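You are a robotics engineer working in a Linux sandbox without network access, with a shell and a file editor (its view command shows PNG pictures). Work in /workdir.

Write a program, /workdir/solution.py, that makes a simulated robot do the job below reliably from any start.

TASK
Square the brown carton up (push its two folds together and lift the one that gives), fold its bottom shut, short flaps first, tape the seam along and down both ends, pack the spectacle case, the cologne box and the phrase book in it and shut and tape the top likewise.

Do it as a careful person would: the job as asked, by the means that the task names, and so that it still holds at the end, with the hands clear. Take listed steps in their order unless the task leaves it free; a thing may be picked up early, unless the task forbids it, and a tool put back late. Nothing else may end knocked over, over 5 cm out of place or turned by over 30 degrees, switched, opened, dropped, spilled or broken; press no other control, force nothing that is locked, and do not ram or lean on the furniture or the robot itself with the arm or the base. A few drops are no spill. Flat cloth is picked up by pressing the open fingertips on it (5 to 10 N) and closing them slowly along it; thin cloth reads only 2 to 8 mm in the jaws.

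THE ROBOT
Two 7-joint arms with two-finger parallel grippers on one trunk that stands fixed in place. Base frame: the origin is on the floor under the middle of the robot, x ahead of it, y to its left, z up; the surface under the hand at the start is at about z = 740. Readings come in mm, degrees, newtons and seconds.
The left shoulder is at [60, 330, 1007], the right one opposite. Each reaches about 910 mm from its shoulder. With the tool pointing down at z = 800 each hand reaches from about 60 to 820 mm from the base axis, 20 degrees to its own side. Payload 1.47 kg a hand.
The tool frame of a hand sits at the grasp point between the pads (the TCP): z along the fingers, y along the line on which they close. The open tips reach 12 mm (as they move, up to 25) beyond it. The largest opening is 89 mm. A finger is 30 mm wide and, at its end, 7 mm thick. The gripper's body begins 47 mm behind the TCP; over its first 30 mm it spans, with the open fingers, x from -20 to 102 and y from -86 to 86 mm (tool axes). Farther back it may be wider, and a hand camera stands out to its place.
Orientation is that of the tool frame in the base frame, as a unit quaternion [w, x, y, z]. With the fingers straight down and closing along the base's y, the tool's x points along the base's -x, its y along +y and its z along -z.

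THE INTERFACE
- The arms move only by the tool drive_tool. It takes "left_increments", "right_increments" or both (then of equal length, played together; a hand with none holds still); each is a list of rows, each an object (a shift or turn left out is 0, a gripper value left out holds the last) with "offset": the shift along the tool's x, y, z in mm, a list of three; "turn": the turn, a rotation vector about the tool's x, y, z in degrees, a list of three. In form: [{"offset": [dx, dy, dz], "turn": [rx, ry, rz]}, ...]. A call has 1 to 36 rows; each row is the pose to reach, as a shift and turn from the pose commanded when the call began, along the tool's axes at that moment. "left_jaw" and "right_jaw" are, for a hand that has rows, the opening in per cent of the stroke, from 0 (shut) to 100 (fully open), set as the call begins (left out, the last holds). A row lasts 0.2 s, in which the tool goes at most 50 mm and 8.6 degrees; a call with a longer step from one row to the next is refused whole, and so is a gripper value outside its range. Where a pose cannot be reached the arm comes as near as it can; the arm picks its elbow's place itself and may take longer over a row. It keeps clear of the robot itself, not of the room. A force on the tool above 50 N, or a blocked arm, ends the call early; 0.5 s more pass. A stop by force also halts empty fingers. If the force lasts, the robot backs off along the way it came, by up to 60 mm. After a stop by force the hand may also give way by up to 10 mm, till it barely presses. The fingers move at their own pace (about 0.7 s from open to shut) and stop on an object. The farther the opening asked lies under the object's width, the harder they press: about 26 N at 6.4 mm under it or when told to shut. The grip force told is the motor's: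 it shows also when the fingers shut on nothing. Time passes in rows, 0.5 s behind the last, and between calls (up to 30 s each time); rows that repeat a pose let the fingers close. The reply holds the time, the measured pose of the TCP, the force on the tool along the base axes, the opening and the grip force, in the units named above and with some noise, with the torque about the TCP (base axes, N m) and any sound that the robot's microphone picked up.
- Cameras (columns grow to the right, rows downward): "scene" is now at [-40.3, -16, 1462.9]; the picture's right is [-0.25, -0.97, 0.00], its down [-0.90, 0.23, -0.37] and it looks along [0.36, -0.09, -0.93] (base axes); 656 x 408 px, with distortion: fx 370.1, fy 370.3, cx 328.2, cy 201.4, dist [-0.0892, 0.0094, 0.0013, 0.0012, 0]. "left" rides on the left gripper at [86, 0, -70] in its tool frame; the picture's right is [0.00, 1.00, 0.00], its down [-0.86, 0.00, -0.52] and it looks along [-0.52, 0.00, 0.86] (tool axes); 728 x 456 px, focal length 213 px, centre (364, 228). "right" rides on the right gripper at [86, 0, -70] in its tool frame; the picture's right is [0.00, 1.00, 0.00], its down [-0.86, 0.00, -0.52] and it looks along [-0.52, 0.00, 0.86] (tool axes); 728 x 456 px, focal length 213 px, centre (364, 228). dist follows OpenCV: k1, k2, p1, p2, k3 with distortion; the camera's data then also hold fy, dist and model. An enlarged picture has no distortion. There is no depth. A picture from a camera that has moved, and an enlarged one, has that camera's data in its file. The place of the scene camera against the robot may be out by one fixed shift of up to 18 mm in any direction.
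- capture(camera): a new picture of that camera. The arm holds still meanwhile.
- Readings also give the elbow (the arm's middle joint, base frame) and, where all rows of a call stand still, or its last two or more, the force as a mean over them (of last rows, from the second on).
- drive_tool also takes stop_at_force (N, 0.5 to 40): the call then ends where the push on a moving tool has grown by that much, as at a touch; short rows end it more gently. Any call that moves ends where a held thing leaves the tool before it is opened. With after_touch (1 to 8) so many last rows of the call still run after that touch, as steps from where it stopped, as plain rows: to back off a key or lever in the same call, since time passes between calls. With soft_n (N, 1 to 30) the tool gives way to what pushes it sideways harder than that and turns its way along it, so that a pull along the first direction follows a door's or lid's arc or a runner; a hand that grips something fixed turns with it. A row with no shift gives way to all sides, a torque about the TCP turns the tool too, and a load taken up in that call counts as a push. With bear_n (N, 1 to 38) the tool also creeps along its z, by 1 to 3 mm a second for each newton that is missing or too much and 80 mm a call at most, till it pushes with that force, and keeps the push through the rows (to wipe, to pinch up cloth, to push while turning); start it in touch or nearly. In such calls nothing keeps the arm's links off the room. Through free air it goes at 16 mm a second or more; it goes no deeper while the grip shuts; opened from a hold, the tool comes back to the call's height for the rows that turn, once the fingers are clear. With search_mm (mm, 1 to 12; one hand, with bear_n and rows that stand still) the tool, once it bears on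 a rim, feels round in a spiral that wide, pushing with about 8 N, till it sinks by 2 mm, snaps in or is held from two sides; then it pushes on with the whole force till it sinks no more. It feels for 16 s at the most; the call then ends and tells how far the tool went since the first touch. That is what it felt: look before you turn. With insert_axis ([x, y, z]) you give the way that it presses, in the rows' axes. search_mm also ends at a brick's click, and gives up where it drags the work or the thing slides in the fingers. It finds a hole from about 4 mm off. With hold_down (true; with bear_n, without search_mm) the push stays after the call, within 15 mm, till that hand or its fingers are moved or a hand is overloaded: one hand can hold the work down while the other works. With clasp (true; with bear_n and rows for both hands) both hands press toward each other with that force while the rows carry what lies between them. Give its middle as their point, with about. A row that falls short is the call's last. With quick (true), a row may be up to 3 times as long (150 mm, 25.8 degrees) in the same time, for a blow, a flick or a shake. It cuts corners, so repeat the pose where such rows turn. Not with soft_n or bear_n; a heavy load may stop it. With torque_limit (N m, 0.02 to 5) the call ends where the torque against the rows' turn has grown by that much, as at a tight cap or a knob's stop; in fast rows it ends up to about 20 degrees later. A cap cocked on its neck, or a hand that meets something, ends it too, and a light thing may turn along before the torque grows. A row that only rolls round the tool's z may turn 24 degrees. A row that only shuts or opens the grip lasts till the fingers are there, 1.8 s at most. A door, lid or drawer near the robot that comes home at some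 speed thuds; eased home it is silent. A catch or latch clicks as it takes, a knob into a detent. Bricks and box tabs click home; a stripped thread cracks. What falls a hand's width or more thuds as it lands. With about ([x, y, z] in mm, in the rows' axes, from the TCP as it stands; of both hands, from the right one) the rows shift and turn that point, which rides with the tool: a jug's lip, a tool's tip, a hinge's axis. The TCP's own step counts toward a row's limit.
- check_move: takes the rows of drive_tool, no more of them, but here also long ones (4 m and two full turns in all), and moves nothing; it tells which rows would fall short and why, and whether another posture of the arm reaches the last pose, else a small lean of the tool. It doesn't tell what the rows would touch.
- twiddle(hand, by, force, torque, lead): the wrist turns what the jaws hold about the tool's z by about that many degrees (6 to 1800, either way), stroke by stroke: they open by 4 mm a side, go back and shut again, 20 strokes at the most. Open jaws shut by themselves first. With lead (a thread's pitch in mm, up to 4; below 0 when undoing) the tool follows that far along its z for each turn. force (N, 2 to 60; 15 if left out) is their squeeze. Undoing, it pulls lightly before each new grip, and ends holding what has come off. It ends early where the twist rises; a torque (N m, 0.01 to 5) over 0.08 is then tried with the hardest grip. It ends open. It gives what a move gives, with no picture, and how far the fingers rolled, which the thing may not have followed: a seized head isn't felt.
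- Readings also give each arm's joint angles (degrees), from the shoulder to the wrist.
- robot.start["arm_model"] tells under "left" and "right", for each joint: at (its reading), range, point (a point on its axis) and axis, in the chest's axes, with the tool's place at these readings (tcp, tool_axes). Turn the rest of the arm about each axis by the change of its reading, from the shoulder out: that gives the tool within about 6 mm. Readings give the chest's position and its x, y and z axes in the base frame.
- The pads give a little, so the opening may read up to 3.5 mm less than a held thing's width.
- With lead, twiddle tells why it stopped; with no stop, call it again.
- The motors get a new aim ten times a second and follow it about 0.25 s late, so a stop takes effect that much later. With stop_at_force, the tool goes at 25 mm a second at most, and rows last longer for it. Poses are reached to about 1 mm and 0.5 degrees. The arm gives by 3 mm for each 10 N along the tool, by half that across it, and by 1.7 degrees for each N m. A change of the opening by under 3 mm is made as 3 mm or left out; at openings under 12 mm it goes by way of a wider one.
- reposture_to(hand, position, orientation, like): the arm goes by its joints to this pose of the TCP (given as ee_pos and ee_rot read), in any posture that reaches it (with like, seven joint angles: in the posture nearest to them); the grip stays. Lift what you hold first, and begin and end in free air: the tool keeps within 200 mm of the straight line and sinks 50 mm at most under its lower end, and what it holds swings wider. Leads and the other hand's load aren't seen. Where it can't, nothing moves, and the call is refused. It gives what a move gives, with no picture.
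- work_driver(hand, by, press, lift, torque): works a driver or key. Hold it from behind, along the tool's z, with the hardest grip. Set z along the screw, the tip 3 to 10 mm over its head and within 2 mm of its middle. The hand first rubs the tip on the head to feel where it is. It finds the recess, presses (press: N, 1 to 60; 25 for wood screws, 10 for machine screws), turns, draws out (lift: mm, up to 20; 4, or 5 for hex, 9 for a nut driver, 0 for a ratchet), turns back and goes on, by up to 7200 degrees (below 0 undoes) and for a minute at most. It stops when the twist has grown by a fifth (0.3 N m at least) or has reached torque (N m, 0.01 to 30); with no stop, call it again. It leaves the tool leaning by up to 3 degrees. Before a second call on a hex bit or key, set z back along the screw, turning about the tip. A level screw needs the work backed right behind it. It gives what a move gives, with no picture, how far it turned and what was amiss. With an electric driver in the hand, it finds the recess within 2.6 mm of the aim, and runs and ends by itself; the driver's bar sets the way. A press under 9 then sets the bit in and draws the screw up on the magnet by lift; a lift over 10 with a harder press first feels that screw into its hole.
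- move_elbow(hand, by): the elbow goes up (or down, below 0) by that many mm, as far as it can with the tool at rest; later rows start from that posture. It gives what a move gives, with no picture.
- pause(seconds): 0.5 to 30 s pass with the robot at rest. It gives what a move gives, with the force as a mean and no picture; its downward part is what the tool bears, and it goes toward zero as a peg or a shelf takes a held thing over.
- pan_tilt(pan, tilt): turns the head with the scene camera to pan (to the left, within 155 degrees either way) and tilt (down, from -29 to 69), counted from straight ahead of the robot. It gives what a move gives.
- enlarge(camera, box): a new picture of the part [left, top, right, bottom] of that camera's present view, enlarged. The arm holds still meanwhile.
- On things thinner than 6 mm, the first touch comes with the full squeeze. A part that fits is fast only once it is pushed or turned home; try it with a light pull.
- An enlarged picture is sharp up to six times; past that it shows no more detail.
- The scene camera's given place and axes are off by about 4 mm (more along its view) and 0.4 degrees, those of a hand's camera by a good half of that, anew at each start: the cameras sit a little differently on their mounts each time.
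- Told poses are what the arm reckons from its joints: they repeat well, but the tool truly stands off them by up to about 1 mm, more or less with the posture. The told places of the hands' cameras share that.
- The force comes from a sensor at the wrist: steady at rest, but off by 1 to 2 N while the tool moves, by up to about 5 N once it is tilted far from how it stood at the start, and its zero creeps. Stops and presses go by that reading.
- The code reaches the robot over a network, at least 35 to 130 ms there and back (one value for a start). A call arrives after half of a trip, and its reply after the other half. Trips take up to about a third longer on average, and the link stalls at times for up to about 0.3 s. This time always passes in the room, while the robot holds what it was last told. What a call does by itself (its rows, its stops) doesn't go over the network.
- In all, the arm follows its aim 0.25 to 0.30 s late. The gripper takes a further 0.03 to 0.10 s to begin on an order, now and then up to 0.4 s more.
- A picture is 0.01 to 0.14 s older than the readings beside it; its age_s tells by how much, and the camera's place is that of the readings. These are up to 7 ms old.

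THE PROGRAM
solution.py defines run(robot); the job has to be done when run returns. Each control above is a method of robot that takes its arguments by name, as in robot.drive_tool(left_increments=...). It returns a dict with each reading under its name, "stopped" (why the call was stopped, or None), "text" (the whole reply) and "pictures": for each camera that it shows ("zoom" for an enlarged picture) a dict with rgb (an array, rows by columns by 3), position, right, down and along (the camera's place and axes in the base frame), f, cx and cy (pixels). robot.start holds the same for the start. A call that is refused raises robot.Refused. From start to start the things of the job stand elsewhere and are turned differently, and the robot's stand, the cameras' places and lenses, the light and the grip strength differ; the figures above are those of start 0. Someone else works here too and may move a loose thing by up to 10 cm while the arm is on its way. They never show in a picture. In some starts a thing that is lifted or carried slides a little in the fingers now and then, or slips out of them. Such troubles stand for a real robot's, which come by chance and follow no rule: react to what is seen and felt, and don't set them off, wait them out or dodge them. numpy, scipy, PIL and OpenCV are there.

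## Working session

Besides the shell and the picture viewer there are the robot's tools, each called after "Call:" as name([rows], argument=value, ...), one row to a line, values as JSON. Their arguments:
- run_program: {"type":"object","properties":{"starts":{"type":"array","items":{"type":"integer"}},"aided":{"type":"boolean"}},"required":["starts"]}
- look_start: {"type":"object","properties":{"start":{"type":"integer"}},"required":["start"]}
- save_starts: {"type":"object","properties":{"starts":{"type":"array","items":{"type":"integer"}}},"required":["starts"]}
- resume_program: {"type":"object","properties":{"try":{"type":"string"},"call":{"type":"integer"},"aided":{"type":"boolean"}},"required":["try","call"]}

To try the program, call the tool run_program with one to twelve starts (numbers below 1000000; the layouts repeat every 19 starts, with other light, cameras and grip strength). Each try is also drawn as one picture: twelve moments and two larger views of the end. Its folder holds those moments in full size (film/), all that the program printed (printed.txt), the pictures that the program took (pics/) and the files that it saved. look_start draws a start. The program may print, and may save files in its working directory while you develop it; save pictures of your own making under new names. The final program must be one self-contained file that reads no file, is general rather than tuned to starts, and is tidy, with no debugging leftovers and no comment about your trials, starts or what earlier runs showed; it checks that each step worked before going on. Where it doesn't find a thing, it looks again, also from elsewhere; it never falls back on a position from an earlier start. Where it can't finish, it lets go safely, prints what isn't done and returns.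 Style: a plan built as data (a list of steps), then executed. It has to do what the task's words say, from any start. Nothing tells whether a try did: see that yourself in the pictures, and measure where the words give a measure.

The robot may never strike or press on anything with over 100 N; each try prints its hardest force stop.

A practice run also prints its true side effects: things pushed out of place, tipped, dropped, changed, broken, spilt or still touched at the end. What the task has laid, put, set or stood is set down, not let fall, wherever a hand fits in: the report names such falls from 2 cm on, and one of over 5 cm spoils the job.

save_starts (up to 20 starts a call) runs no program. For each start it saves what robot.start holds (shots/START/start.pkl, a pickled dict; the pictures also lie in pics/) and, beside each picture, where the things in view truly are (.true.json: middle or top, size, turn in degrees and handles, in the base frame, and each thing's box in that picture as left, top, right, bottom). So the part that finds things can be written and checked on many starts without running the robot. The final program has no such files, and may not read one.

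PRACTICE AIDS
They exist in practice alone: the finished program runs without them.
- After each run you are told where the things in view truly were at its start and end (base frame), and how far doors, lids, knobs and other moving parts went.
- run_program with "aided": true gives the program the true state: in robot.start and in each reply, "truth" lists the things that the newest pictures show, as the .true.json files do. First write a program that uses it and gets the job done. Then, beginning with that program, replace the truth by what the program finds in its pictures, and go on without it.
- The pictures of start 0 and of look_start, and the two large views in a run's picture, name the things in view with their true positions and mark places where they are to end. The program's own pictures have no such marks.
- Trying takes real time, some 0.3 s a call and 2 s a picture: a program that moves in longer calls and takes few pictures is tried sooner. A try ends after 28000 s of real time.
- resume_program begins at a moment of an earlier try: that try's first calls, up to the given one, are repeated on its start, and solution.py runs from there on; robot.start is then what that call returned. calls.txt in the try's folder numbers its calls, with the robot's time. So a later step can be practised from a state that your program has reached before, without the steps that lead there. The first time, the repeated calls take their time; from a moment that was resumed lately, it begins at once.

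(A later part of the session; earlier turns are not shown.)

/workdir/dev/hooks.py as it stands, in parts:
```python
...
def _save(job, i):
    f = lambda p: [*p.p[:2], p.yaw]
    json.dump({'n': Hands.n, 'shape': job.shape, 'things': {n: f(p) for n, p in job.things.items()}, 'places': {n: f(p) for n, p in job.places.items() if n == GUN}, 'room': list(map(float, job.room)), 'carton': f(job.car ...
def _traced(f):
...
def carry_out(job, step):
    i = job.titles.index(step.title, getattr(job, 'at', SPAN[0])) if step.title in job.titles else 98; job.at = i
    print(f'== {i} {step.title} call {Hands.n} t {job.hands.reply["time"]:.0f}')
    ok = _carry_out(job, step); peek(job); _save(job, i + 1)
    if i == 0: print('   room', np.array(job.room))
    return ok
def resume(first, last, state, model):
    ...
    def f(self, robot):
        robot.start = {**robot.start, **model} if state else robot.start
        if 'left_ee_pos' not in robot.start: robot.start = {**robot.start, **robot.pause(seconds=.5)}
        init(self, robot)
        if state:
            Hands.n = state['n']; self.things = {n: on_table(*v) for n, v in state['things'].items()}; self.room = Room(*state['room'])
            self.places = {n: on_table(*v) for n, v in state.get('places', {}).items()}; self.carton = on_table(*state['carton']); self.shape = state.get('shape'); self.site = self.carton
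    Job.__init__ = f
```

```bash
cd /workdir; cp -r src /tmp/src_bak_074; sed -i "s/if i == 0: print('   room', np.array(job.room))/if i == 0: print('   room', np.array(job.room), job.eyes.offsets['scene'])/; s/'carton': f(job.carton)}/'carton': f(job.carton), 'head': job.eyes.offsets['scene'].tolist()}/; s/self.site = self.carton$/self.site = self.carton; self.eyes.offsets['scene'] = vec(*state.get('head', (0, 0, 0)))/" dev/hooks.py; dev/build quiet; tail -5 solution.py | cut -c1-250
```

```text
            Hands.n = state['n']; self.things = {n: on_table(*v) for n, v in state['things'].items()}; self.room = Room(*state['room'])
            self.places = {n: on_table(*v) for n, v in state.get('places', {}).items()}; self.carton = on_table(*state['carton']); self.shape = state.get('shape'); self.site = self.carton; self.eyes.offsets['scene'] = vec(*state.get('head', (0, 0, 0)
    Job.__init__ = f
PEEK = 0
resume(0, 99, None, None)
```

Call:
run_program(starts=[138,139,140,141,142,143,144,145,146,147,148,153], aided=true)

```text
start 138: the program ran to its end; ended at 1179 s after 664 calls; force stops 0; side effects: none; picture: runs/075_start138/film.png
truly, at the start (base frame, mm): brown carton middle [478.0, -163.0, 742.0], turned -102.0 degrees; spectacle case middle [456.0, 157.0, 757.0], turned 7.0 degrees; brown carton inside top [436.0, -154.0, 813.0], turned -102.0 degrees; cologne box middle [421.0, 33.0, 758.0], turned 18.0 degrees; phrase book middle [576.0, 36.0, 753.0], turned -139.0 degrees; brown carton back bottom flap middle [366.0, -282.0, 751.0], turned to 0.0 degrees (shut 90.0, open 0.0); brown carton back wall middle [448.0, -300.0, 751.0], turned to 178.0 degrees (shut 90.0, open 0.0); brown carton front bottom flap middle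 [396.0, -145.0, 742.0], turned to 0.0 degrees (shut 90.0, open 0.0); brown carton left bottom flap middle [407.0, -112.0, 748.0], turned to 0.0 degrees (shut 90.0, open 0.0); brown carton left wall middle [485.0, -129.0, 748.0], turned to 2.0 degrees (shut 90.0, open 0.0); brown carton back top flap middle [530.0, -318.0, 751.0], turned to 0.0 degrees (shut 90.0, open 0.0); brown carton front top flap middle [560.0, -181.0, 742.0], turned to 0.0 degrees (shut 90.0, open 0.0); brown carton left top flap middle [563.0, -146.0, 748.0], turned to 0.0 degrees (shut 90.0, open 0.0); grey paperback book middle [730.0, 370.0, 1055.0], turned -84.0 degrees; front half of the grey paperback book middle [730.0, 370.0, 1064.0], turned to -0.0 degrees (shut 0.0, open 180.0); cover of the grey paperback book middle [730.0, 370.0, 1069.0], turned to -0.0 degrees (shut 0.0, open 180.0)
truly, at the end (base frame, mm): brown carton middle [472.0, -212.0, 790.0], turned -88.0 degrees; red tape gun middle [398.0, -568.0, 769.0], turned 10.0 degrees; brown carton right top flap middle [402.0, -289.0, 834.0], turned to 90.0 degrees (shut 90.0, open 0.0); brown carton right wall middle [405.0, -325.0, 790.0], turned to 87.3 degrees (shut 90.0, open 0.0)
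truly, parts that move: brown carton back bottom flap turns from 90 (shut) to 0 (open) degrees: 0 at the start, 0 to 90.6 on the way, 90.1 at the end; brown carton back wall turns from 90 (shut) to 0 (open) degrees: 178 at the start, 53 to 178 on the way, 92.7 at the end; brown carton front bottom flap turns from 90 (shut) to 0 (open) degrees: 0 at the start, 0 to 90.4 on the way, 90 at the end; brown carton left bottom flap turns from 90 (shut) to 0 (open) degrees: 0 at the start, 0 to 160.8 on the way, 89.8 at the end; brown carton left wall turns from 90 (shut) to 0 (open) degrees: 2 at the start, 2 to 127 on the way, 87.3 at the end; brown carton back top flap turns from 90 (shut) to 0 (open) degrees: 0 at the start, -85.7 to 90.3 on the way, 90.3 at the end; brown carton front top flap turns from 90 (shut) to 0 (open) degrees: 0 at the start, -85.7 to 90.3 on the way, 90.3 at the end; brown carton left top flap turns from 90 (shut) to 0 (open) degrees: 0 at the start, 0 to 102.7 on the way, 90 at the end

start 139: the program ran to its end; ended at 1010 s after 554 calls; force stops 0; side effects: none; picture: runs/075_start139/film.png
truly, at the start (base frame, mm): brown carton middle [523.0, -201.0, 742.0], turned -89.0 degrees; spectacle case middle [407.0, 57.0, 757.0], turned 166.0 degrees; brown carton inside top [481.0, -201.0, 813.0], turned -89.0 degrees; cologne box middle [552.0, 103.0, 758.0], turned 152.0 degrees; phrase book middle [676.0, -10.0, 753.0], turned 25.0 degrees; brown carton back bottom flap middle [441.0, -342.0, 751.0], turned to 0.0 degrees (shut 90.0, open 0.0); brown carton back wall middle [525.0, -341.0, 751.0], turned to 178.0 degrees (shut 90.0, open 0.0); brown carton back top flap middle [609.0, -340.0, 751.0],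 turned to 0.0 degrees (shut 90.0, open 0.0); brown carton front bottom flap middle [440.0, -202.0, 742.0], turned to 0.0 degrees (shut 90.0, open 0.0); brown carton left bottom flap middle [443.0, -167.0, 748.0], turned to 0.0 degrees (shut 90.0, open 0.0); brown carton left wall middle [523.0, -166.0, 748.0], turned to 2.0 degrees (shut 90.0, open 0.0); brown carton front top flap middle [607.0, -200.0, 742.0], turned to 0.0 degrees (shut 90.0, open 0.0); brown carton left top flap middle [603.0, -165.0, 748.0], turned to 0.0 degrees (shut 90.0, open 0.0); red tape gun middle [537.0, -630.0, 769.0], turned 36.0 degrees; carton leaflet middle [850.0, -344.0, 873.0], turned -83.0 degrees; cover of the grey paperback book middle [830.0, 320.0, 1069.0], turned to -0.0 degrees (shut 0.0, open 180.0)
truly, at the end (base frame, mm): brown carton middle [478.0, -210.0, 790.0], turned -88.0 degrees; brown carton right top flap middle [408.0, -287.0, 834.0], turned to 90.0 degrees (shut 90.0, open 0.0); brown carton right wall middle [410.0, -322.0, 790.0], turned to 87.3 degrees (shut 90.0, open 0.0)
truly, parts that move: brown carton back bottom flap turns from 90 (shut) to 0 (open) degrees: 0 at the start, 0 to 90.4 on the way, 90.1 at the end; brown carton back wall turns from 90 (shut) to 0 (open) degrees: 178 at the start, 53 to 178 on the way, 92.7 at the end; brown carton back top flap turns from 90 (shut) to 0 (open) degrees: 0 at the start, -85.9 to 90.3 on the way, 90.3 at the end; brown carton front bottom flap turns from 90 (shut) to 0 (open) degrees: 0 at the start, 0 to 90.6 on the way, 90.1 at the end; brown carton left bottom flap turns from 90 (shut) to 0 (open) degrees: 0 at the start, 0 to 164.5 on the way, 89.8 at the end; brown carton left wall turns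 from 90 (shut) to 0 (open) degrees: 2 at the start, 2 to 127 on the way, 87.3 at the end; brown carton front top flap turns from 90 (shut) to 0 (open) degrees: 0 at the start, -86.1 to 90.3 on the way, 90.3 at the end; brown carton left top flap turns from 90 (shut) to 0 (open) degrees: 0 at the start, 0 to 102.6 on the way, 90 at the end

start 140: the program ran to its end; ended at 1301 s after 668 calls; force stops 0; side effects: none; picture: runs/075_start140/film.png
truly, at the start (base frame, mm): brown carton middle [408.0, -192.0, 742.0], turned -62.0 degrees; spectacle case middle [301.0, 98.0, 757.0], turned -162.0 degrees; brown carton inside top [371.0, -212.0, 813.0], turned -62.0 degrees; cologne box middle [316.0, -11.0, 758.0], turned -103.0 degrees; phrase book middle [562.0, 38.0, 753.0], turned 49.0 degrees; brown carton back wall middle [474.0, -315.0, 751.0], turned to 178.0 degrees (shut 90.0, open 0.0); brown carton back bottom flap middle [400.0, -355.0, 751.0], turned to 0.0 degrees (shut 90.0, open 0.0); brown carton back top flap middle [548.0, -276.0, 751.0], turned to 0.0 degrees (shut 90.0, open 0.0); brown carton front bottom flap middle [334.0, -231.0, 742.0], turned to 0.0 degrees (shut 90.0, open 0.0); brown carton left wall middle [392.0, -161.0, 748.0], turned to 2.0 degrees (shut 90.0, open 0.0); brown carton left bottom flap middle [321.0, -198.0, 748.0], turned to 0.0 degrees (shut 90.0, open 0.0); brown carton front top flap middle [482.0, -152.0, 742.0], turned to 0.0 degrees (shut 90.0, open 0.0); brown carton left top flap middle [462.0, -123.0, 748.0], turned to 0.0 degrees (shut 90.0, open 0.0); grey paperback book middle [730.0, 320.0, 1055.0], turned -84.0 degrees; front half of the grey paperback book middle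 [730.0, 320.0, 1064.0], turned to -0.0 degrees (shut 0.0, open 180.0); cover of the grey paperback book middle [730.0, 320.0, 1069.0], turned to -0.0 degrees (shut 0.0, open 180.0)
truly, at the end (base frame, mm): brown carton middle [472.0, -226.0, 790.0], turned -87.0 degrees; brown carton right top flap middle [405.0, -301.0, 834.0], turned to 90.0 degrees (shut 90.0, open 0.0); brown carton right wall middle [407.0, -336.0, 790.0], turned to 89.9 degrees (shut 90.0, open 0.0); brown carton back top flap middle [365.0, -232.0, 838.0], turned to 90.3 degrees (shut 90.0, open 0.0)
truly, parts that move: brown carton back wall turns from 90 (shut) to 0 (open) degrees: 178 at the start, 53.2 to 178 on the way, 90.1 at the end; brown carton back bottom flap turns from 90 (shut) to 0 (open) degrees: 0 at the start, -1.4 to 90.7 on the way, 90.1 at the end; brown carton back top flap turns from 90 (shut) to 0 (open) degrees: 0 at the start, -85.9 to 90.3 on the way, 90.3 at the end; brown carton front bottom flap turns from 90 (shut) to 0 (open) degrees: 0 at the start, -1.5 to 90.7 on the way, 90.1 at the end; brown carton left wall turns from 90 (shut) to 0 (open) degrees: 2 at the start, 2 to 126.8 on the way, 89.9 at the end; brown carton left bottom flap turns from 90 (shut) to 0 (open) degrees: 0 at the start, 0 to 162.6 on the way, 89.8 at the end; brown carton front top flap turns from 90 (shut) to 0 (open) degrees: 0 at the start, -86.9 to 90.3 on the way, 90.3 at the end; brown carton left top flap turns from 90 (shut) to 0 (open) degrees: 0 at the start, 0 to 102.7 on the way, 90 at the end

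start 141: the program ran to its end; ended at 1086 s after 583 calls; force stops 0; side effects: none; picture: runs/075_start141/film.png
truly, at the start (base frame, mm): brown carton middle [383.0, -134.0, 742.0], turned -81.0 degrees; spectacle case middle [286.0, 146.0, 757.0], turned -161.0 degrees; brown carton inside top [341.0, -140.0, 813.0], turned -81.0 degrees; cologne box middle [453.0, 92.0, 758.0], turned -124.0 degrees; phrase book middle [572.0, 122.0, 753.0], turned -6.0 degrees; brown carton back top flap middle [487.0, -259.0, 751.0], turned to 0.0 degrees (shut 90.0, open 0.0); brown carton back wall middle [404.0, -272.0, 751.0], turned to 178.0 degrees (shut 90.0, open 0.0); brown carton back bottom flap middle [321.0, -285.0, 751.0], turned to 0.0 degrees (shut 90.0, open 0.0); brown carton front top flap middle [465.0, -121.0, 742.0], turned to 0.0 degrees (shut 90.0, open 0.0); red tape gun middle [390.0, -501.0, 769.0], turned 18.0 degrees; brown carton left top flap middle [456.0, -87.0, 748.0], turned to 0.0 degrees (shut 90.0, open 0.0); brown carton left wall middle [377.0, -99.0, 748.0], turned to 2.0 degrees (shut 90.0, open 0.0); carton leaflet middle [732.0, -258.0, 873.0], turned -98.0 degrees; brown carton front bottom flap middle [300.0, -146.0, 742.0], turned to 0.0 degrees (shut 90.0, open 0.0); brown carton left bottom flap middle [298.0, -111.0, 748.0], turned to 0.0 degrees (shut 90.0, open 0.0); front half of the grey paperback book middle [730.0, 370.0, 1064.0], turned to -0.0 degrees (shut 0.0, open 180.0)
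truly, at the end (base frame, mm): brown carton middle [415.0, -208.0, 790.0], turned -88.0 degrees; brown carton right top flap middle [345.0, -286.0, 834.0], turned to 90.0 degrees (shut 90.0, open 0.0); red tape gun middle [389.0, -499.0, 769.0], turned 19.0 degrees; brown carton right wall middle [348.0, -321.0, 790.0], turned to 87.3 degrees (shut 90.0, open 0.0); brown carton back top flap middle [308.0, -219.0, 838.0], turned to 90.3 degrees (shut 90.0, open 0.0)
truly, parts that move: brown carton back top flap turns from 90 (shut) to 0 (open) degrees: 0 at the start, -86.3 to 90.3 on the way, 90.3 at the end; brown carton back wall turns from 90 (shut) to 0 (open) degrees: 178 at the start, 53.3 to 178 on the way, 92.7 at the end; brown carton back bottom flap turns from 90 (shut) to 0 (open) degrees: 0 at the start, 0 to 90.7 on the way, 90.1 at the end; brown carton front top flap turns from 90 (shut) to 0 (open) degrees: 0 at the start, -88.1 to 90.3 on the way, 90.3 at the end; brown carton left top flap turns from 90 (shut) to 0 (open) degrees: 0 at the start, 0 to 102.7 on the way, 90 at the end; brown carton left wall turns from 90 (shut) to 0 (open) degrees: 2 at the start, 2 to 126.7 on the way, 87.3 at the end; brown carton front bottom flap turns from 90 (shut) to 0 (open) degrees: 0 at the start, 0 to 90.6 on the way, 90.1 at the end; brown carton left bottom flap turns from 90 (shut) to 0 (open) degrees: 0 at the start, 0 to 160.7 on the way, 89.8 at the end

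start 142: the program ran to its end; ended at 1029 s after 541 calls; force stops 0; side effects: none; picture: runs/075_start142/film.png
truly, at the start (base frame, mm): brown carton middle [408.0, -159.0, 742.0], turned -74.0 degrees; spectacle case middle [601.0, 173.0, 757.0], turned -174.0 degrees; brown carton inside top [367.0, -171.0, 813.0], turned -74.0 degrees; cologne box middle [392.0, 52.0, 758.0], turned -174.0 degrees; phrase book middle [548.0, 58.0, 753.0], turned -12.0 degrees; brown carton left top flap middle [475.0, -102.0, 748.0], turned to 0.0 degrees (shut 90.0, open 0.0); brown carton left wall middle [398.0, -125.0, 748.0], turned to 2.0 degrees (shut 90.0, open 0.0); brown carton front top flap middle [488.0, -135.0, 742.0], turned to 0.0 degrees (shut 90.0, open 0.0); brown carton back bottom flap middle [367.0, -317.0, 751.0], turned to 0.0 degrees (shut 90.0, open 0.0); brown carton back wall middle [447.0, -293.0, 751.0], turned to 178.0 degrees (shut 90.0, open 0.0); brown carton left bottom flap middle [321.0, -148.0, 748.0], turned to 0.0 degrees (shut 90.0, open 0.0); brown carton front bottom flap middle [327.0, -182.0, 742.0], turned to 0.0 degrees (shut 90.0, open 0.0); brown carton back top flap middle [528.0, -269.0, 751.0], turned to 0.0 degrees (shut 90.0, open 0.0); red tape gun middle [541.0, -501.0, 769.0], turned 9.0 degrees
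truly, at the end (base frame, mm): brown carton middle [475.0, -204.0, 790.0], turned -86.0 degrees; brown carton right top flap middle [408.0, -284.0, 834.0], turned to 90.0 degrees (shut 90.0, open 0.0); brown carton right wall middle [412.0, -320.0, 790.0], turned to 87.3 degrees (shut 90.0, open 0.0)
truly, parts that move: brown carton left top flap turns from 90 (shut) to 0 (open) degrees: 0 at the start, 0 to 102.7 on the way, 90 at the end; brown carton left wall turns from 90 (shut) to 0 (open) degrees: 2 at the start, 2 to 126.7 on the way, 87.3 at the end; brown carton front top flap turns from 90 (shut) to 0 (open) degrees: 0 at the start, -86.6 to 90.3 on the way, 90.3 at the end; brown carton back bottom flap turns from 90 (shut) to 0 (open) degrees: 0 at the start, 0 to 90.5 on the way, 90.1 at the end; brown carton back wall turns from 90 (shut) to 0 (open) degrees: 178 at the start, 53.3 to 178 on the way, 92.7 at the end; brown carton left bottom flap turns from 90 (shut) to 0 (open) degrees: 0 at the start, 0 to 162.7 on the way, 89.8 at the end; brown carton front bottom flap turns from 90 (shut) to 0 (open) degrees: 0 at the start, 0 to 90.5 on the way, 90 at the end; brown carton back top flap turns from 90 (shut) to 0 (open) degrees: 0 at the start, -86.4 to 90.3 on the way, 90.3 at the end

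start 143: the program ran to its end; ended at 1001 s after 547 calls; force stops 0; side effects: none; picture: runs/075_start143/film.png
truly, at the start (base frame, mm): brown carton middle [456.0, -91.0, 742.0], turned -77.0 degrees; spectacle case middle [367.0, 142.0, 757.0], turned 104.0 degrees; brown carton inside top [415.0, -100.0, 813.0], turned -77.0 degrees; cologne box middle [497.0, 94.0, 758.0], turned 105.0 degrees; phrase book middle [633.0, 129.0, 753.0], turned 164.0 degrees; brown carton back wall middle [487.0, -228.0, 751.0], turned to 178.0 degrees (shut 90.0, open 0.0); brown carton back bottom flap middle [405.0, -246.0, 751.0], turned to 0.0 degrees (shut 90.0, open 0.0); brown carton front bottom flap middle [374.0, -110.0, 742.0], turned to 0.0 degrees (shut 90.0, open 0.0); brown carton left wall middle [449.0, -57.0, 748.0], turned to 2.0 degrees (shut 90.0, open 0.0); brown carton left bottom flap middle [371.0, -74.0, 748.0], turned to 0.0 degrees (shut 90.0, open 0.0); brown carton back top flap middle [569.0, -210.0, 751.0], turned to 0.0 degrees (shut 90.0, open 0.0); brown carton front top flap middle [538.0, -73.0, 742.0], turned to 0.0 degrees (shut 90.0, open 0.0); brown carton left top flap middle [527.0, -40.0, 748.0], turned to 0.0 degrees (shut 90.0, open 0.0); front half of the grey paperback book middle [780.0, 420.0, 1064.0], turned to -0.0 degrees (shut 0.0, open 180.0); cover of the grey paperback book middle [780.0, 420.0, 1069.0], turned to -0.0 degrees (shut 0.0, open 180.0); grey paperback book middle [780.0, 420.0, 1055.0], turned -84.0 degrees
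truly, at the end (base frame, mm): brown carton middle [461.0, -207.0, 790.0], turned -88.0 degrees; brown carton right top flap middle [390.0, -284.0, 834.0], turned to 90.0 degrees (shut 90.0, open 0.0); brown carton right wall middle [392.0, -319.0, 790.0], turned to 87.3 degrees (shut 90.0, open 0.0)
truly, parts that move: brown carton back wall turns from 90 (shut) to 0 (open) degrees: 178 at the start, 53.2 to 178 on the way, 92.7 at the end; brown carton back bottom flap turns from 90 (shut) to 0 (open) degrees: 0 at the start, 0 to 90.5 on the way, 90.1 at the end; brown carton front bottom flap turns from 90 (shut) to 0 (open) degrees: 0 at the start, 0 to 90.5 on the way, 90 at the end; brown carton left wall turns from 90 (shut) to 0 (open) degrees: 2 at the start, 2 to 126.8 on the way, 87.3 at the end; brown carton left bottom flap turns from 90 (shut) to 0 (open) degrees: 0 at the start, 0 to 162.5 on the way, 89.8 at the end; brown carton back top flap turns from 90 (shut) to 0 (open) degrees: 0 at the start, -86.3 to 90.3 on the way, 90.3 at the end; brown carton front top flap turns from 90 (shut) to 0 (open) degrees: 0 at the start, -87.7 to 90.3 on the way, 90.3 at the end; brown carton left top flap turns from 90 (shut) to 0 (open) degrees: 0 at the start, 0 to 102.7 on the way, 90 at the end

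start 144: the program ran to its end; ended at 1091 s after 586 calls; force stops 0; side effects: none; picture: runs/075_start144/film.png
truly, at the start (base frame, mm): brown carton middle [576.0, -185.0, 742.0], turned -104.0 degrees; spectacle case middle [409.0, 49.0, 757.0], turned 21.0 degrees; brown carton inside top [535.0, -175.0, 813.0], turned -104.0 degrees; cologne box middle [612.0, 78.0, 758.0], turned 24.0 degrees; phrase book middle [738.0, 97.0, 753.0], turned -7.0 degrees; brown carton back bottom flap middle [462.0, -301.0, 751.0], turned to 0.0 degrees (shut 90.0, open 0.0); brown carton front bottom flap middle [495.0, -165.0, 742.0], turned to 0.0 degrees (shut 90.0, open 0.0); brown carton left bottom flap middle [507.0, -132.0, 748.0], turned to 0.0 degrees (shut 90.0, open 0.0); brown carton back wall middle [543.0, -321.0, 751.0], turned to 178.0 degrees (shut 90.0, open 0.0); brown carton left wall middle [584.0, -151.0, 748.0], turned to 2.0 degrees (shut 90.0, open 0.0); brown carton back top flap middle [625.0, -341.0, 751.0], turned to 0.0 degrees (shut 90.0, open 0.0); brown carton front top flap middle [658.0, -205.0, 742.0], turned to 0.0 degrees (shut 90.0, open 0.0); brown carton left top flap middle [662.0, -170.0, 748.0], turned to 0.0 degrees (shut 90.0, open 0.0); grey paperback book middle [830.0, 320.0, 1055.0], turned -84.0 degrees
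truly, at the end (base frame, mm): brown carton middle [480.0, -208.0, 790.0], turned -87.0 degrees; brown carton right top flap middle [410.0, -286.0, 834.0], turned to 90.0 degrees (shut 90.0, open 0.0); brown carton right wall middle [414.0, -321.0, 790.0], turned to 87.3 degrees (shut 90.0, open 0.0)
truly, parts that move: brown carton back bottom flap turns from 90 (shut) to 0 (open) degrees: 0 at the start, 0 to 90.6 on the way, 90.1 at the end; brown carton front bottom flap turns from 90 (shut) to 0 (open) degrees: 0 at the start, 0 to 90.4 on the way, 90.1 at the end; brown carton left bottom flap turns from 90 (shut) to 0 (open) degrees: 0 at the start, 0 to 161.1 on the way, 89.8 at the end; brown carton back wall turns from 90 (shut) to 0 (open) degrees: 178 at the start, 52.9 to 178 on the way, 92.7 at the end; brown carton left wall turns from 90 (shut) to 0 (open) degrees: 2 at the start, 2 to 127.1 on the way, 87.3 at the end; brown carton back top flap turns from 90 (shut) to 0 (open) degrees: 0 at the start, -85.8 to 90.3 on the way, 90.3 at the end; brown carton front top flap turns from 90 (shut) to 0 (open) degrees: 0 at the start, -86.6 to 90.3 on the way, 90.3 at the end; brown carton left top flap turns from 90 (shut) to 0 (open) degrees: 0 at the start, 0 to 102.7 on the way, 90 at the end

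start 145: the program ran to its end; ended at 1052 s after 547 calls; force stops 0; side effects: none; picture: runs/075_start145/film.png
truly, at the start (base frame, mm): brown carton middle [496.0, -109.0, 742.0], turned -110.0 degrees; spectacle case middle [352.0, 152.0, 757.0], turned 177.0 degrees; brown carton inside top [456.0, -95.0, 813.0], turned -110.0 degrees; cologne box middle [543.0, 79.0, 758.0], turned -119.0 degrees; phrase book middle [685.0, 155.0, 753.0], turned 83.0 degrees; brown carton back wall middle [447.0, -241.0, 751.0], turned to 178.0 degrees (shut 90.0, open 0.0); brown carton back bottom flap middle [369.0, -212.0, 751.0], turned to 0.0 degrees (shut 90.0, open 0.0); brown carton front bottom flap middle [417.0, -80.0, 742.0], turned to 0.0 degrees (shut 90.0, open 0.0); brown carton left bottom flap middle [433.0, -49.0, 748.0], turned to 0.0 degrees (shut 90.0, open 0.0); brown carton left wall middle [508.0, -76.0, 748.0], turned to 2.0 degrees (shut 90.0, open 0.0); brown carton back top flap middle [526.0, -270.0, 751.0], turned to 0.0 degrees (shut 90.0, open 0.0); brown carton front top flap middle [574.0, -138.0, 742.0], turned to 0.0 degrees (shut 90.0, open 0.0); brown carton left top flap middle [583.0, -104.0, 748.0], turned to 0.0 degrees (shut 90.0, open 0.0); grey paperback book middle [780.0, 420.0, 1055.0], turned -84.0 degrees; front half of the grey paperback book middle [780.0, 420.0, 1064.0], turned to -0.0 degrees (shut 0.0, open 180.0); cover of the grey paperback book middle [780.0, 420.0, 1069.0], turned to -0.0 degrees (shut 0.0, open 180.0)
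truly, at the end (base frame, mm): brown carton middle [472.0, -207.0, 790.0], turned -87.0 degrees; brown carton right top flap middle [402.0, -285.0, 834.0], turned to 90.0 degrees (shut 90.0, open 0.0); brown carton right wall middle [405.0, -320.0, 790.0], turned to 87.3 degrees (shut 90.0, open 0.0)
truly, parts that move: brown carton back wall turns from 90 (shut) to 0 (open) degrees: 178 at the start, 52.8 to 178 on the way, 92.7 at the end; brown carton back bottom flap turns from 90 (shut) to 0 (open) degrees: 0 at the start, 0 to 90.6 on the way, 90.1 at the end; brown carton front bottom flap turns from 90 (shut) to 0 (open) degrees: 0 at the start, 0 to 90.5 on the way, 90.1 at the end; brown carton left bottom flap turns from 90 (shut) to 0 (open) degrees: 0 at the start, 0 to 162 on the way, 89.8 at the end; brown carton left wall turns from 90 (shut) to 0 (open) degrees: 2 at the start, 2 to 127.2 on the way, 87.3 at the end; brown carton back top flap turns from 90 (shut) to 0 (open) degrees: 0 at the start, -85.2 to 90.3 on the way, 90.3 at the end; brown carton front top flap turns from 90 (shut) to 0 (open) degrees: 0 at the start, -86.1 to 90.3 on the way, 90.3 at the end; brown carton left top flap turns from 90 (shut) to 0 (open) degrees: 0 at the start, 0 to 102.7 on the way, 90 at the end

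start 146: the program ran to its end; ended at 1044 s after 583 calls; force stops 0; side effects: none; picture: runs/075_start146/film.png
truly, at the start (base frame, mm): brown carton middle [514.0, -129.0, 742.0], turned -87.0 degrees; spectacle case middle [381.0, 82.0, 757.0], turned -142.0 degrees; brown carton inside top [472.0, -132.0, 813.0], turned -87.0 degrees; cologne box middle [624.0, 48.0, 758.0], turned 109.0 degrees; phrase book middle [637.0, 174.0, 753.0], turned -96.0 degrees; brown carton back bottom flap middle [439.0, -274.0, 751.0], turned to 0.0 degrees (shut 90.0, open 0.0); brown carton front bottom flap middle [430.0, -134.0, 742.0], turned to 0.0 degrees (shut 90.0, open 0.0); brown carton left bottom flap middle [432.0, -99.0, 748.0], turned to 0.0 degrees (shut 90.0, open 0.0); brown carton back wall middle [522.0, -269.0, 751.0], turned to 178.0 degrees (shut 90.0, open 0.0); brown carton left wall middle [512.0, -94.0, 748.0], turned to 2.0 degrees (shut 90.0, open 0.0); brown carton back top flap middle [606.0, -264.0, 751.0], turned to 0.0 degrees (shut 90.0, open 0.0); brown carton front top flap middle [598.0, -124.0, 742.0], turned to 0.0 degrees (shut 90.0, open 0.0); brown carton left top flap middle [592.0, -89.0, 748.0], turned to 0.0 degrees (shut 90.0, open 0.0); red tape gun middle [488.0, -467.0, 769.0], turned -6.0 degrees; carton leaflet middle [767.0, -259.0, 873.0], turned -89.0 degrees
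truly, at the end (base frame, mm): brown carton middle [472.0, -211.0, 790.0], turned -87.0 degrees; brown carton right top flap middle [402.0, -288.0, 834.0], turned to 90.0 degrees (shut 90.0, open 0.0); brown carton right wall middle [406.0, -324.0, 790.0], turned to 87.3 degrees (shut 90.0, open 0.0)
truly, parts that move: brown carton back bottom flap turns from 90 (shut) to 0 (open) degrees: 0 at the start, 0 to 90.4 on the way, 90.1 at the end; brown carton front bottom flap turns from 90 (shut) to 0 (open) degrees: 0 at the start, 0 to 90.5 on the way, 90.1 at the end; brown carton left bottom flap turns from 90 (shut) to 0 (open) degrees: 0 at the start, 0 to 164.4 on the way, 89.8 at the end; brown carton back wall turns from 90 (shut) to 0 (open) degrees: 178 at the start, 52.6 to 178 on the way, 92.7 at the end; brown carton left wall turns from 90 (shut) to 0 (open) degrees: 2 at the start, 2 to 127.4 on the way, 87.3 at the end; brown carton back top flap turns from 90 (shut) to 0 (open) degrees: 0 at the start, -85.6 to 90.3 on the way, 90.3 at the end; brown carton front top flap turns from 90 (shut) to 0 (open) degrees: 0 at the start, -86.5 to 90.3 on the way, 90.3 at the end; brown carton left top flap turns from 90 (shut) to 0 (open) degrees: 0 at the start, 0 to 102.7 on the way, 90 at the end

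start 147: the program ran to its end; ended at 1152 s after 639 calls; force stops 0; side effects: none; picture: runs/075_start147/film.png
truly, at the start (base frame, mm): brown carton middle [507.0, -224.0, 742.0], turned -99.0 degrees; spectacle case middle [321.0, 55.0, 757.0], turned 101.0 degrees; brown carton inside top [466.0, -217.0, 813.0], turned -99.0 degrees; cologne box middle [466.0, 5.0, 758.0], turned -130.0 degrees; phrase book middle [619.0, 68.0, 753.0], turned 26.0 degrees; brown carton back wall middle [485.0, -362.0, 751.0], turned to 178.0 degrees (shut 90.0, open 0.0); red tape gun middle [473.0, -552.0, 769.0], turned 2.0 degrees; brown carton back bottom flap middle [403.0, -348.0, 751.0], turned to 0.0 degrees (shut 90.0, open 0.0); brown carton left bottom flap middle [434.0, -176.0, 748.0], turned to 0.0 degrees (shut 90.0, open 0.0); brown carton left wall middle [513.0, -189.0, 748.0], turned to 2.0 degrees (shut 90.0, open 0.0); brown carton back top flap middle [568.0, -375.0, 751.0], turned to 0.0 degrees (shut 90.0, open 0.0); brown carton left top flap middle [592.0, -201.0, 748.0], turned to 0.0 degrees (shut 90.0, open 0.0); brown carton front bottom flap middle [425.0, -210.0, 742.0], turned to 0.0 degrees (shut 90.0, open 0.0); brown carton front top flap middle [590.0, -237.0, 742.0], turned to 0.0 degrees (shut 90.0, open 0.0); grey paperback book middle [780.0, 320.0, 1055.0], turned -84.0 degrees; carton leaflet middle [813.0, -214.0, 873.0], turned -94.0 degrees
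truly, at the end (base frame, mm): brown carton middle [462.0, -215.0, 790.0], turned -86.0 degrees; brown carton right top flap middle [394.0, -294.0, 834.0], turned to 90.0 degrees (shut 90.0, open 0.0); brown carton right wall middle [398.0, -330.0, 790.0], turned to 87.3 degrees (shut 90.0, open 0.0); brown carton back top flap middle [355.0, -229.0, 838.0], turned to 90.3 degrees (shut 90.0, open 0.0); red tape gun middle [473.0, -550.0, 769.0], turned 1.0 degrees
truly, parts that move: brown carton back wall turns from 90 (shut) to 0 (open) degrees: 178 at the start, 53.3 to 178 on the way, 92.7 at the end; brown carton back bottom flap turns from 90 (shut) to 0 (open) degrees: 0 at the start, 0 to 90.5 on the way, 90.1 at the end; brown carton left bottom flap turns from 90 (shut) to 0 (open) degrees: 0 at the start, 0 to 162.4 on the way, 89.8 at the end; brown carton left wall turns from 90 (shut) to 0 (open) degrees: 2 at the start, 2 to 126.7 on the way, 87.3 at the end; brown carton back top flap turns from 90 (shut) to 0 (open) degrees: 0 at the start, -86 to 90.3 on the way, 90.3 at the end; brown carton left top flap turns from 90 (shut) to 0 (open) degrees: 0 at the start, 0 to 102.8 on the way, 90 at the end; brown carton front bottom flap turns from 90 (shut) to 0 (open) degrees: 0 at the start, 0 to 90.5 on the way, 90.1 at the end; brown carton front top flap turns from 90 (shut) to 0 (open) degrees: 0 at the start, -85.8 to 90.3 on the way, 90.3 at the end

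start 148: the program ran to its end; ended at 1042 s after 556 calls; force stops 0; side effects: none; picture: runs/075_start148/film.png
truly, at the start (base frame, mm): brown carton middle [554.0, -229.0, 742.0], turned -79.0 degrees; spectacle case middle [403.0, 137.0, 757.0], turned -162.0 degrees; brown carton inside top [513.0, -237.0, 813.0], turned -79.0 degrees; cologne box middle [417.0, -11.0, 758.0], turned -36.0 degrees; phrase book middle [560.0, -1.0, 753.0], turned -30.0 degrees; brown carton left bottom flap middle [469.0, -210.0, 748.0], turned to 0.0 degrees (shut 90.0, open 0.0); brown carton front bottom flap middle [472.0, -245.0, 742.0], turned to 0.0 degrees (shut 90.0, open 0.0); brown carton back bottom flap middle [499.0, -383.0, 751.0], turned to 0.0 degrees (shut 90.0, open 0.0); brown carton left wall middle [547.0, -195.0, 748.0], turned to 2.0 degrees (shut 90.0, open 0.0); brown carton back wall middle [581.0, -367.0, 751.0], turned to 178.0 degrees (shut 90.0, open 0.0); brown carton left top flap middle [626.0, -180.0, 748.0], turned to 0.0 degrees (shut 90.0, open 0.0); brown carton front top flap middle [637.0, -213.0, 742.0], turned to 0.0 degrees (shut 90.0, open 0.0); brown carton back top flap middle [663.0, -351.0, 751.0], turned to 0.0 degrees (shut 90.0, open 0.0)
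truly, at the end (base frame, mm): brown carton middle [482.0, -229.0, 790.0], turned -88.0 degrees; brown carton right top flap middle [412.0, -307.0, 834.0], turned to 90.0 degrees (shut 90.0, open 0.0); brown carton right wall middle [415.0, -342.0, 790.0], turned to 87.3 degrees (shut 90.0, open 0.0); brown carton back top flap middle [375.0, -240.0, 838.0], turned to 90.3 degrees (shut 90.0, open 0.0)
truly, parts that move: brown carton left bottom flap turns from 90 (shut) to 0 (open) degrees: 0 at the start, 0 to 162.8 on the way, 89.8 at the end; brown carton front bottom flap turns from 90 (shut) to 0 (open) degrees: 0 at the start, 0 to 90.5 on the way, 90.1 at the end; brown carton back bottom flap turns from 90 (shut) to 0 (open) degrees: 0 at the start, 0 to 90.5 on the way, 90.1 at the end; brown carton left wall turns from 90 (shut) to 0 (open) degrees: 2 at the start, 2 to 126.9 on the way, 87.3 at the end; brown carton back wall turns from 90 (shut) to 0 (open) degrees: 178 at the start, 53.1 to 178 on the way, 92.7 at the end; brown carton left top flap turns from 90 (shut) to 0 (open) degrees: 0 at the start, 0 to 102.7 on the way, 90 at the end; brown carton front top flap turns from 90 (shut) to 0 (open) degrees: 0 at the start, -85.8 to 90.3 on the way, 90.3 at the end; brown carton back top flap turns from 90 (shut) to 0 (open) degrees: 0 at the start, -86.5 to 90.3 on the way, 90.3 at the end

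start 153: the program ran to its end; ended at 1166 s after 623 calls; force stops 0; side effects: none; picture: runs/075_start153/film.png
truly, at the start (base frame, mm): brown carton middle [390.0, -40.0, 742.0], turned -90.0 degrees; spectacle case middle [370.0, 235.0, 757.0], turned -2.0 degrees; brown carton inside top [348.0, -40.0, 813.0], turned -90.0 degrees; cologne box middle [584.0, 142.0, 758.0], turned -100.0 degrees; phrase book middle [579.0, 252.0, 753.0], turned -113.0 degrees; brown carton back top flap middle [474.0, -180.0, 751.0], turned to 0.0 degrees (shut 90.0, open 0.0); brown carton front top flap middle [474.0, -40.0, 742.0], turned to 0.0 degrees (shut 90.0, open 0.0); brown carton back wall middle [390.0, -180.0, 751.0], turned to 178.0 degrees (shut 90.0, open 0.0); brown carton left top flap middle [470.0, -5.0, 748.0], turned to 0.0 degrees (shut 90.0, open 0.0); brown carton left wall middle [390.0, -5.0, 748.0], turned to 2.0 degrees (shut 90.0, open 0.0); brown carton back bottom flap middle [306.0, -180.0, 751.0], turned to 0.0 degrees (shut 90.0, open 0.0); brown carton front bottom flap middle [306.0, -40.0, 742.0], turned to 0.0 degrees (shut 90.0, open 0.0); brown carton left bottom flap middle [310.0, -5.0, 748.0], turned to 0.0 degrees (shut 90.0, open 0.0); carton leaflet middle [759.0, -110.0, 873.0], turned -90.0 degrees; grey paperback book middle [730.0, 470.0, 1055.0], turned -84.0 degrees; front half of the grey paperback book middle [730.0, 470.0, 1064.0], turned to -0.0 degrees (shut 0.0, open 180.0)
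truly, at the end (base frame, mm): brown carton middle [469.0, -201.0, 790.0], turned -88.0 degrees; brown carton right top flap middle [398.0, -278.0, 834.0], turned to 90.0 degrees (shut 90.0, open 0.0); brown carton right wall middle [401.0, -314.0, 790.0], turned to 87.3 degrees (shut 90.0, open 0.0)
truly, parts that move: brown carton back top flap turns from 90 (shut) to 0 (open) degrees: 0 at the start, -85.8 to 90.3 on the way, 90.3 at the end; brown carton front top flap turns from 90 (shut) to 0 (open) degrees: 0 at the start, -86.4 to 90.3 on the way, 90.3 at the end; brown carton back wall turns from 90 (shut) to 0 (open) degrees: 178 at the start, 52.8 to 178 on the way, 92.7 at the end; brown carton left top flap turns from 90 (shut) to 0 (open) degrees: 0 at the start, 0 to 102.6 on the way, 90 at the end; brown carton left wall turns from 90 (shut) to 0 (open) degrees: 2 at the start, 2 to 127.2 on the way, 87.3 at the end; brown carton back bottom flap turns from 90 (shut) to 0 (open) degrees: 0 at the start, 0 to 90.5 on the way, 90.1 at the end; brown carton front bottom flap turns from 90 (shut) to 0 (open) degrees: 0 at the start, 0 to 90.5 on the way, 90.1 at the end; brown carton left bottom flap turns from 90 (shut) to 0 (open) degrees: 0 at the start, 0 to 162.3 on the way, 89.8 at the end
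```

```bash
cd /workdir; dev/m 75 n=16 | head -250
```

```text
##### 075_start138 step 15 rr|r|||r|rrrrrrr|r|rr|s rr|r|||r|rrrrrrr|r|rr|s
 [0] see spectacle case [l] at [456.3 160.8] 2.3 bend 0 misfit 0.09 moved 14 err [0.3 3.8] -4.7
 [4] inhand tape gun [5.3 1. 8.2] -8.5 misfit 0.03 true centre [ 34.1 -17.7 52.6]
 [9] inhand spectacle case [-8.1 -2. 11.3] -2.1 misfit 0.04 true centre [14.5 -0.2 26.8]
 [9] inhand spectacle case [-8.7 -2.2 10.4] -1.9 misfit 0.03 true centre [13. -1.1 26.6]
 [13] inhand tape gun [1.9 1.8 2.5] -5.9 misfit 0.04 true centre [ 33.4 -17.1 48.5]
 [13] 515 >> heard: thud
 [13] at put_back:1445 enter:1057 begin:506 reposture:485 check_load:392 call 515
 [13] Could not tape the top: the tape gun slipped out of the fingers.
 [13] see tape gun [s] at [ 285.9 -542.9] 83.2 bend 0 misfit 1.00 moved 267 err [-37.8 33.6] -32.8
 [13] see overturned tape gun [s] at [ 85.8 -568.8] 129.9 bend 0 misfit 1.00 moved 463
 [13] see tape gun [s] at [ 350.1 -590.9] 64.5 bend -0 misfit 1.00 moved 198 err [-13.1 14. ] 38.5
 [13] see overturned tape gun [s] at [ 438.7 -826. ] -50.1 bend 0 misfit 1.00 moved 257
 [13] see tape gun [s] at [ 397.2 -729. ] 37.6 bend -0 misfit 0.08 moved 202 err [ -2.5 -64.5] 11.6
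 [13] see overturned tape gun [s] at [ 322. -1053.6] -94.2 bend -0 misfit 0.09 moved 512
 [13] see tape gun [s] at [ 402.2 -612.1] 37.7 bend 0 misfit 1.00 moved 147 err [ 2.5 52.2] 11.7
 [13] see overturned tape gun [s] at [ 433.8 -876.8] -70.1 bend 0 misfit 1.00 moved 305
 ... 24 more
##### 075_start139 step 15 rr|r|||r|rrrrrrr|r|rrr|s rr|r|||r|rrrrrrr|r|rrr|s

##### 075_start140 step 15 rrr|r|||r|rrrrrrr|r|rr|s rrr|r|||r|rrrrrrr|r|rr|s
 [4] inhand tape gun [1.1 3.1 5.3] -7.1 misfit 0.04 true centre [ 31.2 -17. 49.6]
 [4] inhand tape gun [3.7 2.4 9.2] -11.0 misfit 0.03 true centre [ 29.6 -17.4 55.1]
 [10] 364 >> heard: thud
 [10] at pack:1553 move:404 play:362 check_load:392 call 364
 [10] Could not pack the cologne box: the cologne box slipped out of the fingers.
 [10] see cologne box [s] at [342.3 -62.2] -35.5 bend 0 misfit 0.02 moved 54 err [ 5.3 -1.2] -0.5
 [10] pack fault 20.15
 [10] 405 >> heard: thud
 [10] at pack:1553 move:404 play:362 check_load:392 call 405
 [10] Could not pack the cologne box: the cologne box slipped out of the fingers.
 [11] inhand phrase book [-6.1 3.5 5.3] -0.4 misfit 1.00 true centre [-23. 0.1 16.5]
 [11] 452 >> heard: thud
 [11] at pack:1553 move:404 play:362 check_load:392 call 452
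 [11] Could not pack the phrase book: the phrase book slipped out of the fingers.
 [13] at lay_strip:1470 enter:1057 begin:497 withdraw:443 move:404 play:362 check_load:392 call 
 [13] Could not tape the top: the tape gun slipped out of the fingers.
 ... 2 more
##### 075_start141 step 15 rr|r|||r|rrrrrrr|r|rrr|s rr|r|||r|rrrrrrr|r|rr|s
 [7] see open [lr] at [ 327.9 -205.6] 0.2 bend -0 misfit 0.06 moved 52 err [0.4 5.9] 1.2
 [11] seated at 121.2274
 [11] at pack:1555 require:36 call 394
 [11] Could not pack the phrase book: the phrase book does not go in.
##### 075_start142 step 15 rrr|r|||r|rrrrrrr|r|rr|s rrr|r|||r|rrrrrrr|r|rrr|s

##### 075_start143 step 15 rrr|r|||r|rrrrrrr|r|rr|s rr|r|||r|rrrrrrr|r|rr|s
 [9] inhand spectacle case [-8.2 2.5 11.9] -1.7 misfit 0.03 true centre [14.9 -0.9 26.6]
 [10] inhand cologne box [-2.1 -0.4 -2. ] -0.3 misfit 0.19 true centre [-18.6 0.7 15.9]
##### 075_start144 step 15 rrr|r|||r|rrrrrrr|r|rrr|s rrr|r|||r|rrrrrrr|r|rr|s
 [4] inhand tape gun [ 8.4 0.7 73.3] -27.9 misfit 0.03 true centre [ 21.7 -15.9 126.7]
 [9] inhand spectacle case [20.2 99.6 15.7] 1.6 misfit 0.02 true centre [53.6 91.2 25.7]
 [9] at pack:1552 take:1425 call 337
 [9] Could not pack the spectacle case: the spectacle case is not well in the fingers.
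 [9] see spectacle case [s] at [476. -18.6] 19.9 bend -0 misfit 0.04 moved 95 err [-1. 1.4] 1.9
 [11] pack fault 27.67
##### 075_start145 step 15 rrr|r|||r|rrrrrrrr|r|rrr|s rr|r|||r|rrrrrrr|r|rr|s
 [0] see spectacle case [l] at [349.2 161.4] -2.5 bend 0 misfit 0.07 moved 13 err [-2.8 9.4] 0.5
##### 075_start146 step 15 rr|r|||r|rrrrrrr|r|rrr|s rr|r|||r|rrrrrrr|r|rr|s
 [10] inhand cologne box [-5.6 -1.6 3.2] -2.0 misfit 1.00 true centre [-16.7 0.3 16.6]
 [11] at pack:1552 take:1427 move:404 play:362 check_load:392 call 382
 [11] Could not pack the phrase book: the phrase book slipped out of the fingers.
##### 075_start147 step 15 rrr|r|||r|rrrrrrr|r|rr|s rr|r|||r|rrrrrrr|r|rrr|s
 [4] inhand tape gun [ 0.6 -1.2 4.7] -5.4 misfit 0.03 true centre [ 37.7 -17.3 46.6]
 [9] at pack:1553 move:404 play:362 check_load:392 call 344
 [9] Could not pack the spectacle case: the spectacle case slipped out of the fingers.
 [11] inhand phrase book [-13.7 -1.3 17.9] -4.5 misfit 0.09 true centre [-19. 0.1 16.5]
 [11] 438 >> heard: thud
 [11] at pack:1553 move:404 play:362 check_load:392 call 438
 [11] Could not pack the phrase book: the phrase book slipped out of the fingers.
 [11] see phrase book [s] at [557.5 -15.2] -22.3 bend -0 misfit 0.02 moved 103 err [ 3.5 -1.2] 2.7
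 [13] inhand tape gun [-0.6 -0.8 8.1] -8.3 misfit 0.03 true centre [ 34.3 -17.5 50.5]
##### 075_start148 step 15 rrr|r|||r|rrrrrrr|r|rr|s rr|r|||r|rrrrrrr|r|rr|s

##### 075_start153 step 15 rr|r|||r|rrrrrrr|r|rr|s rrr|r|||r|rrrrrrr|r|rrr|s
 [0] see spectacle case [l] at [367.5 248.9] -17.9 bend 0 misfit 1.00 moved 3 err [-2.5 13.9] -15.9
 [2] 95 >> right hand out of reach, approached as far as the arm can: row 2 (row 2: the arm would meet the robot's body; short by 13.0 
 [2] at roll:1247 carry_carton:1146 move:404 play:369 call 97
 [2] Could not stand it bottom up: a pose is out of reach.
 [2] see tube [s] at [ 393.1 -143.1] 0.8 bend 8 misfit 0.02 moved 78
 [2] close call 0.03 vs 0.22 see tube [lr] at [ 3
 [2] see upended [lr] at [387.4 -94.3] 90.7 bend -11 misfit 0.22 moved 49 err [-6.1 43.7] 90.7
 [4] lift 1
 [9] 369 >> heard: thud
 [9] at pack:1553 move:404 play:362 check_load:392 call 369
 [9] Could not pack the spectacle case: the spectacle case slipped out of the fingers.
 [9] see spectacle case [s] at [368. 197.9] -8.0 bend 0 misfit 0.06 moved 37 err [-3. 3.9] 3.0
 [11] pack fault 30.64
```

```bash
cd /workdir; grep room runs/075*/log.txt | head -20; wc -l src/*.py; ls runs | tail -15
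```

```text
runs/075_start138/log.txt:   room [199.9 226.5 658.9 152. ] [-8.8  9.5  0. ]
runs/075_start139/log.txt:   room [ 306.3  175.4  774.3 -181. ] [-3.1 16.3  0. ]
runs/075_start140/log.txt:   room [201.1 177.  654.1  38. ] [-5.1 -8.   0. ]
runs/075_start141/log.txt:   room [202.1 230.3 601.1 -58. ] [7.1 5.4 0. ]
runs/075_start142/log.txt:   room [299.7 227.4 761.7 -49. ] [-8.6 -9.4  0. ]
runs/075_start143/log.txt:   room [255.4 270.2 687.4 140. ] [-1.4  3.4  0. ]
runs/075_start144/log.txt:   room [298.3 178.3 688.3 -13. ] [-9.8  9.2  0. ]
runs/075_start145/log.txt:   room [247.9 281.6 724.9  77. ] [-8.4  5.6  0. ]
runs/075_start146/log.txt:   room [249.1 282.8 669.1 -52. ] [-12.    5.5   0. ]
runs/075_start147/log.txt:   room [255.3 175.1 711.3 -16. ] [-5.2 -3.9  0. ]
runs/075_start148/log.txt:   room [303.2 225.5 723.2   5. ] [-17.2  -0.3   0. ]
runs/075_start153/log.txt:   room [195.1 330.2 660.1 140. ] [-2.8 -7.6  0. ]
  160 src/1_geom.py
  360 src/2_arms.py
  121 src/3_shapes.py
  232 src/4_eyes.py
  148 src/5_poses.py
  676 src/6_job.py
 1697 total
072_start137
073_start132
074_start134
075_start138
075_start139
075_start140
075_start141
075_start142
075_start143
075_start144
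075_start145
075_start146
075_start147
075_start148
075_start153
```

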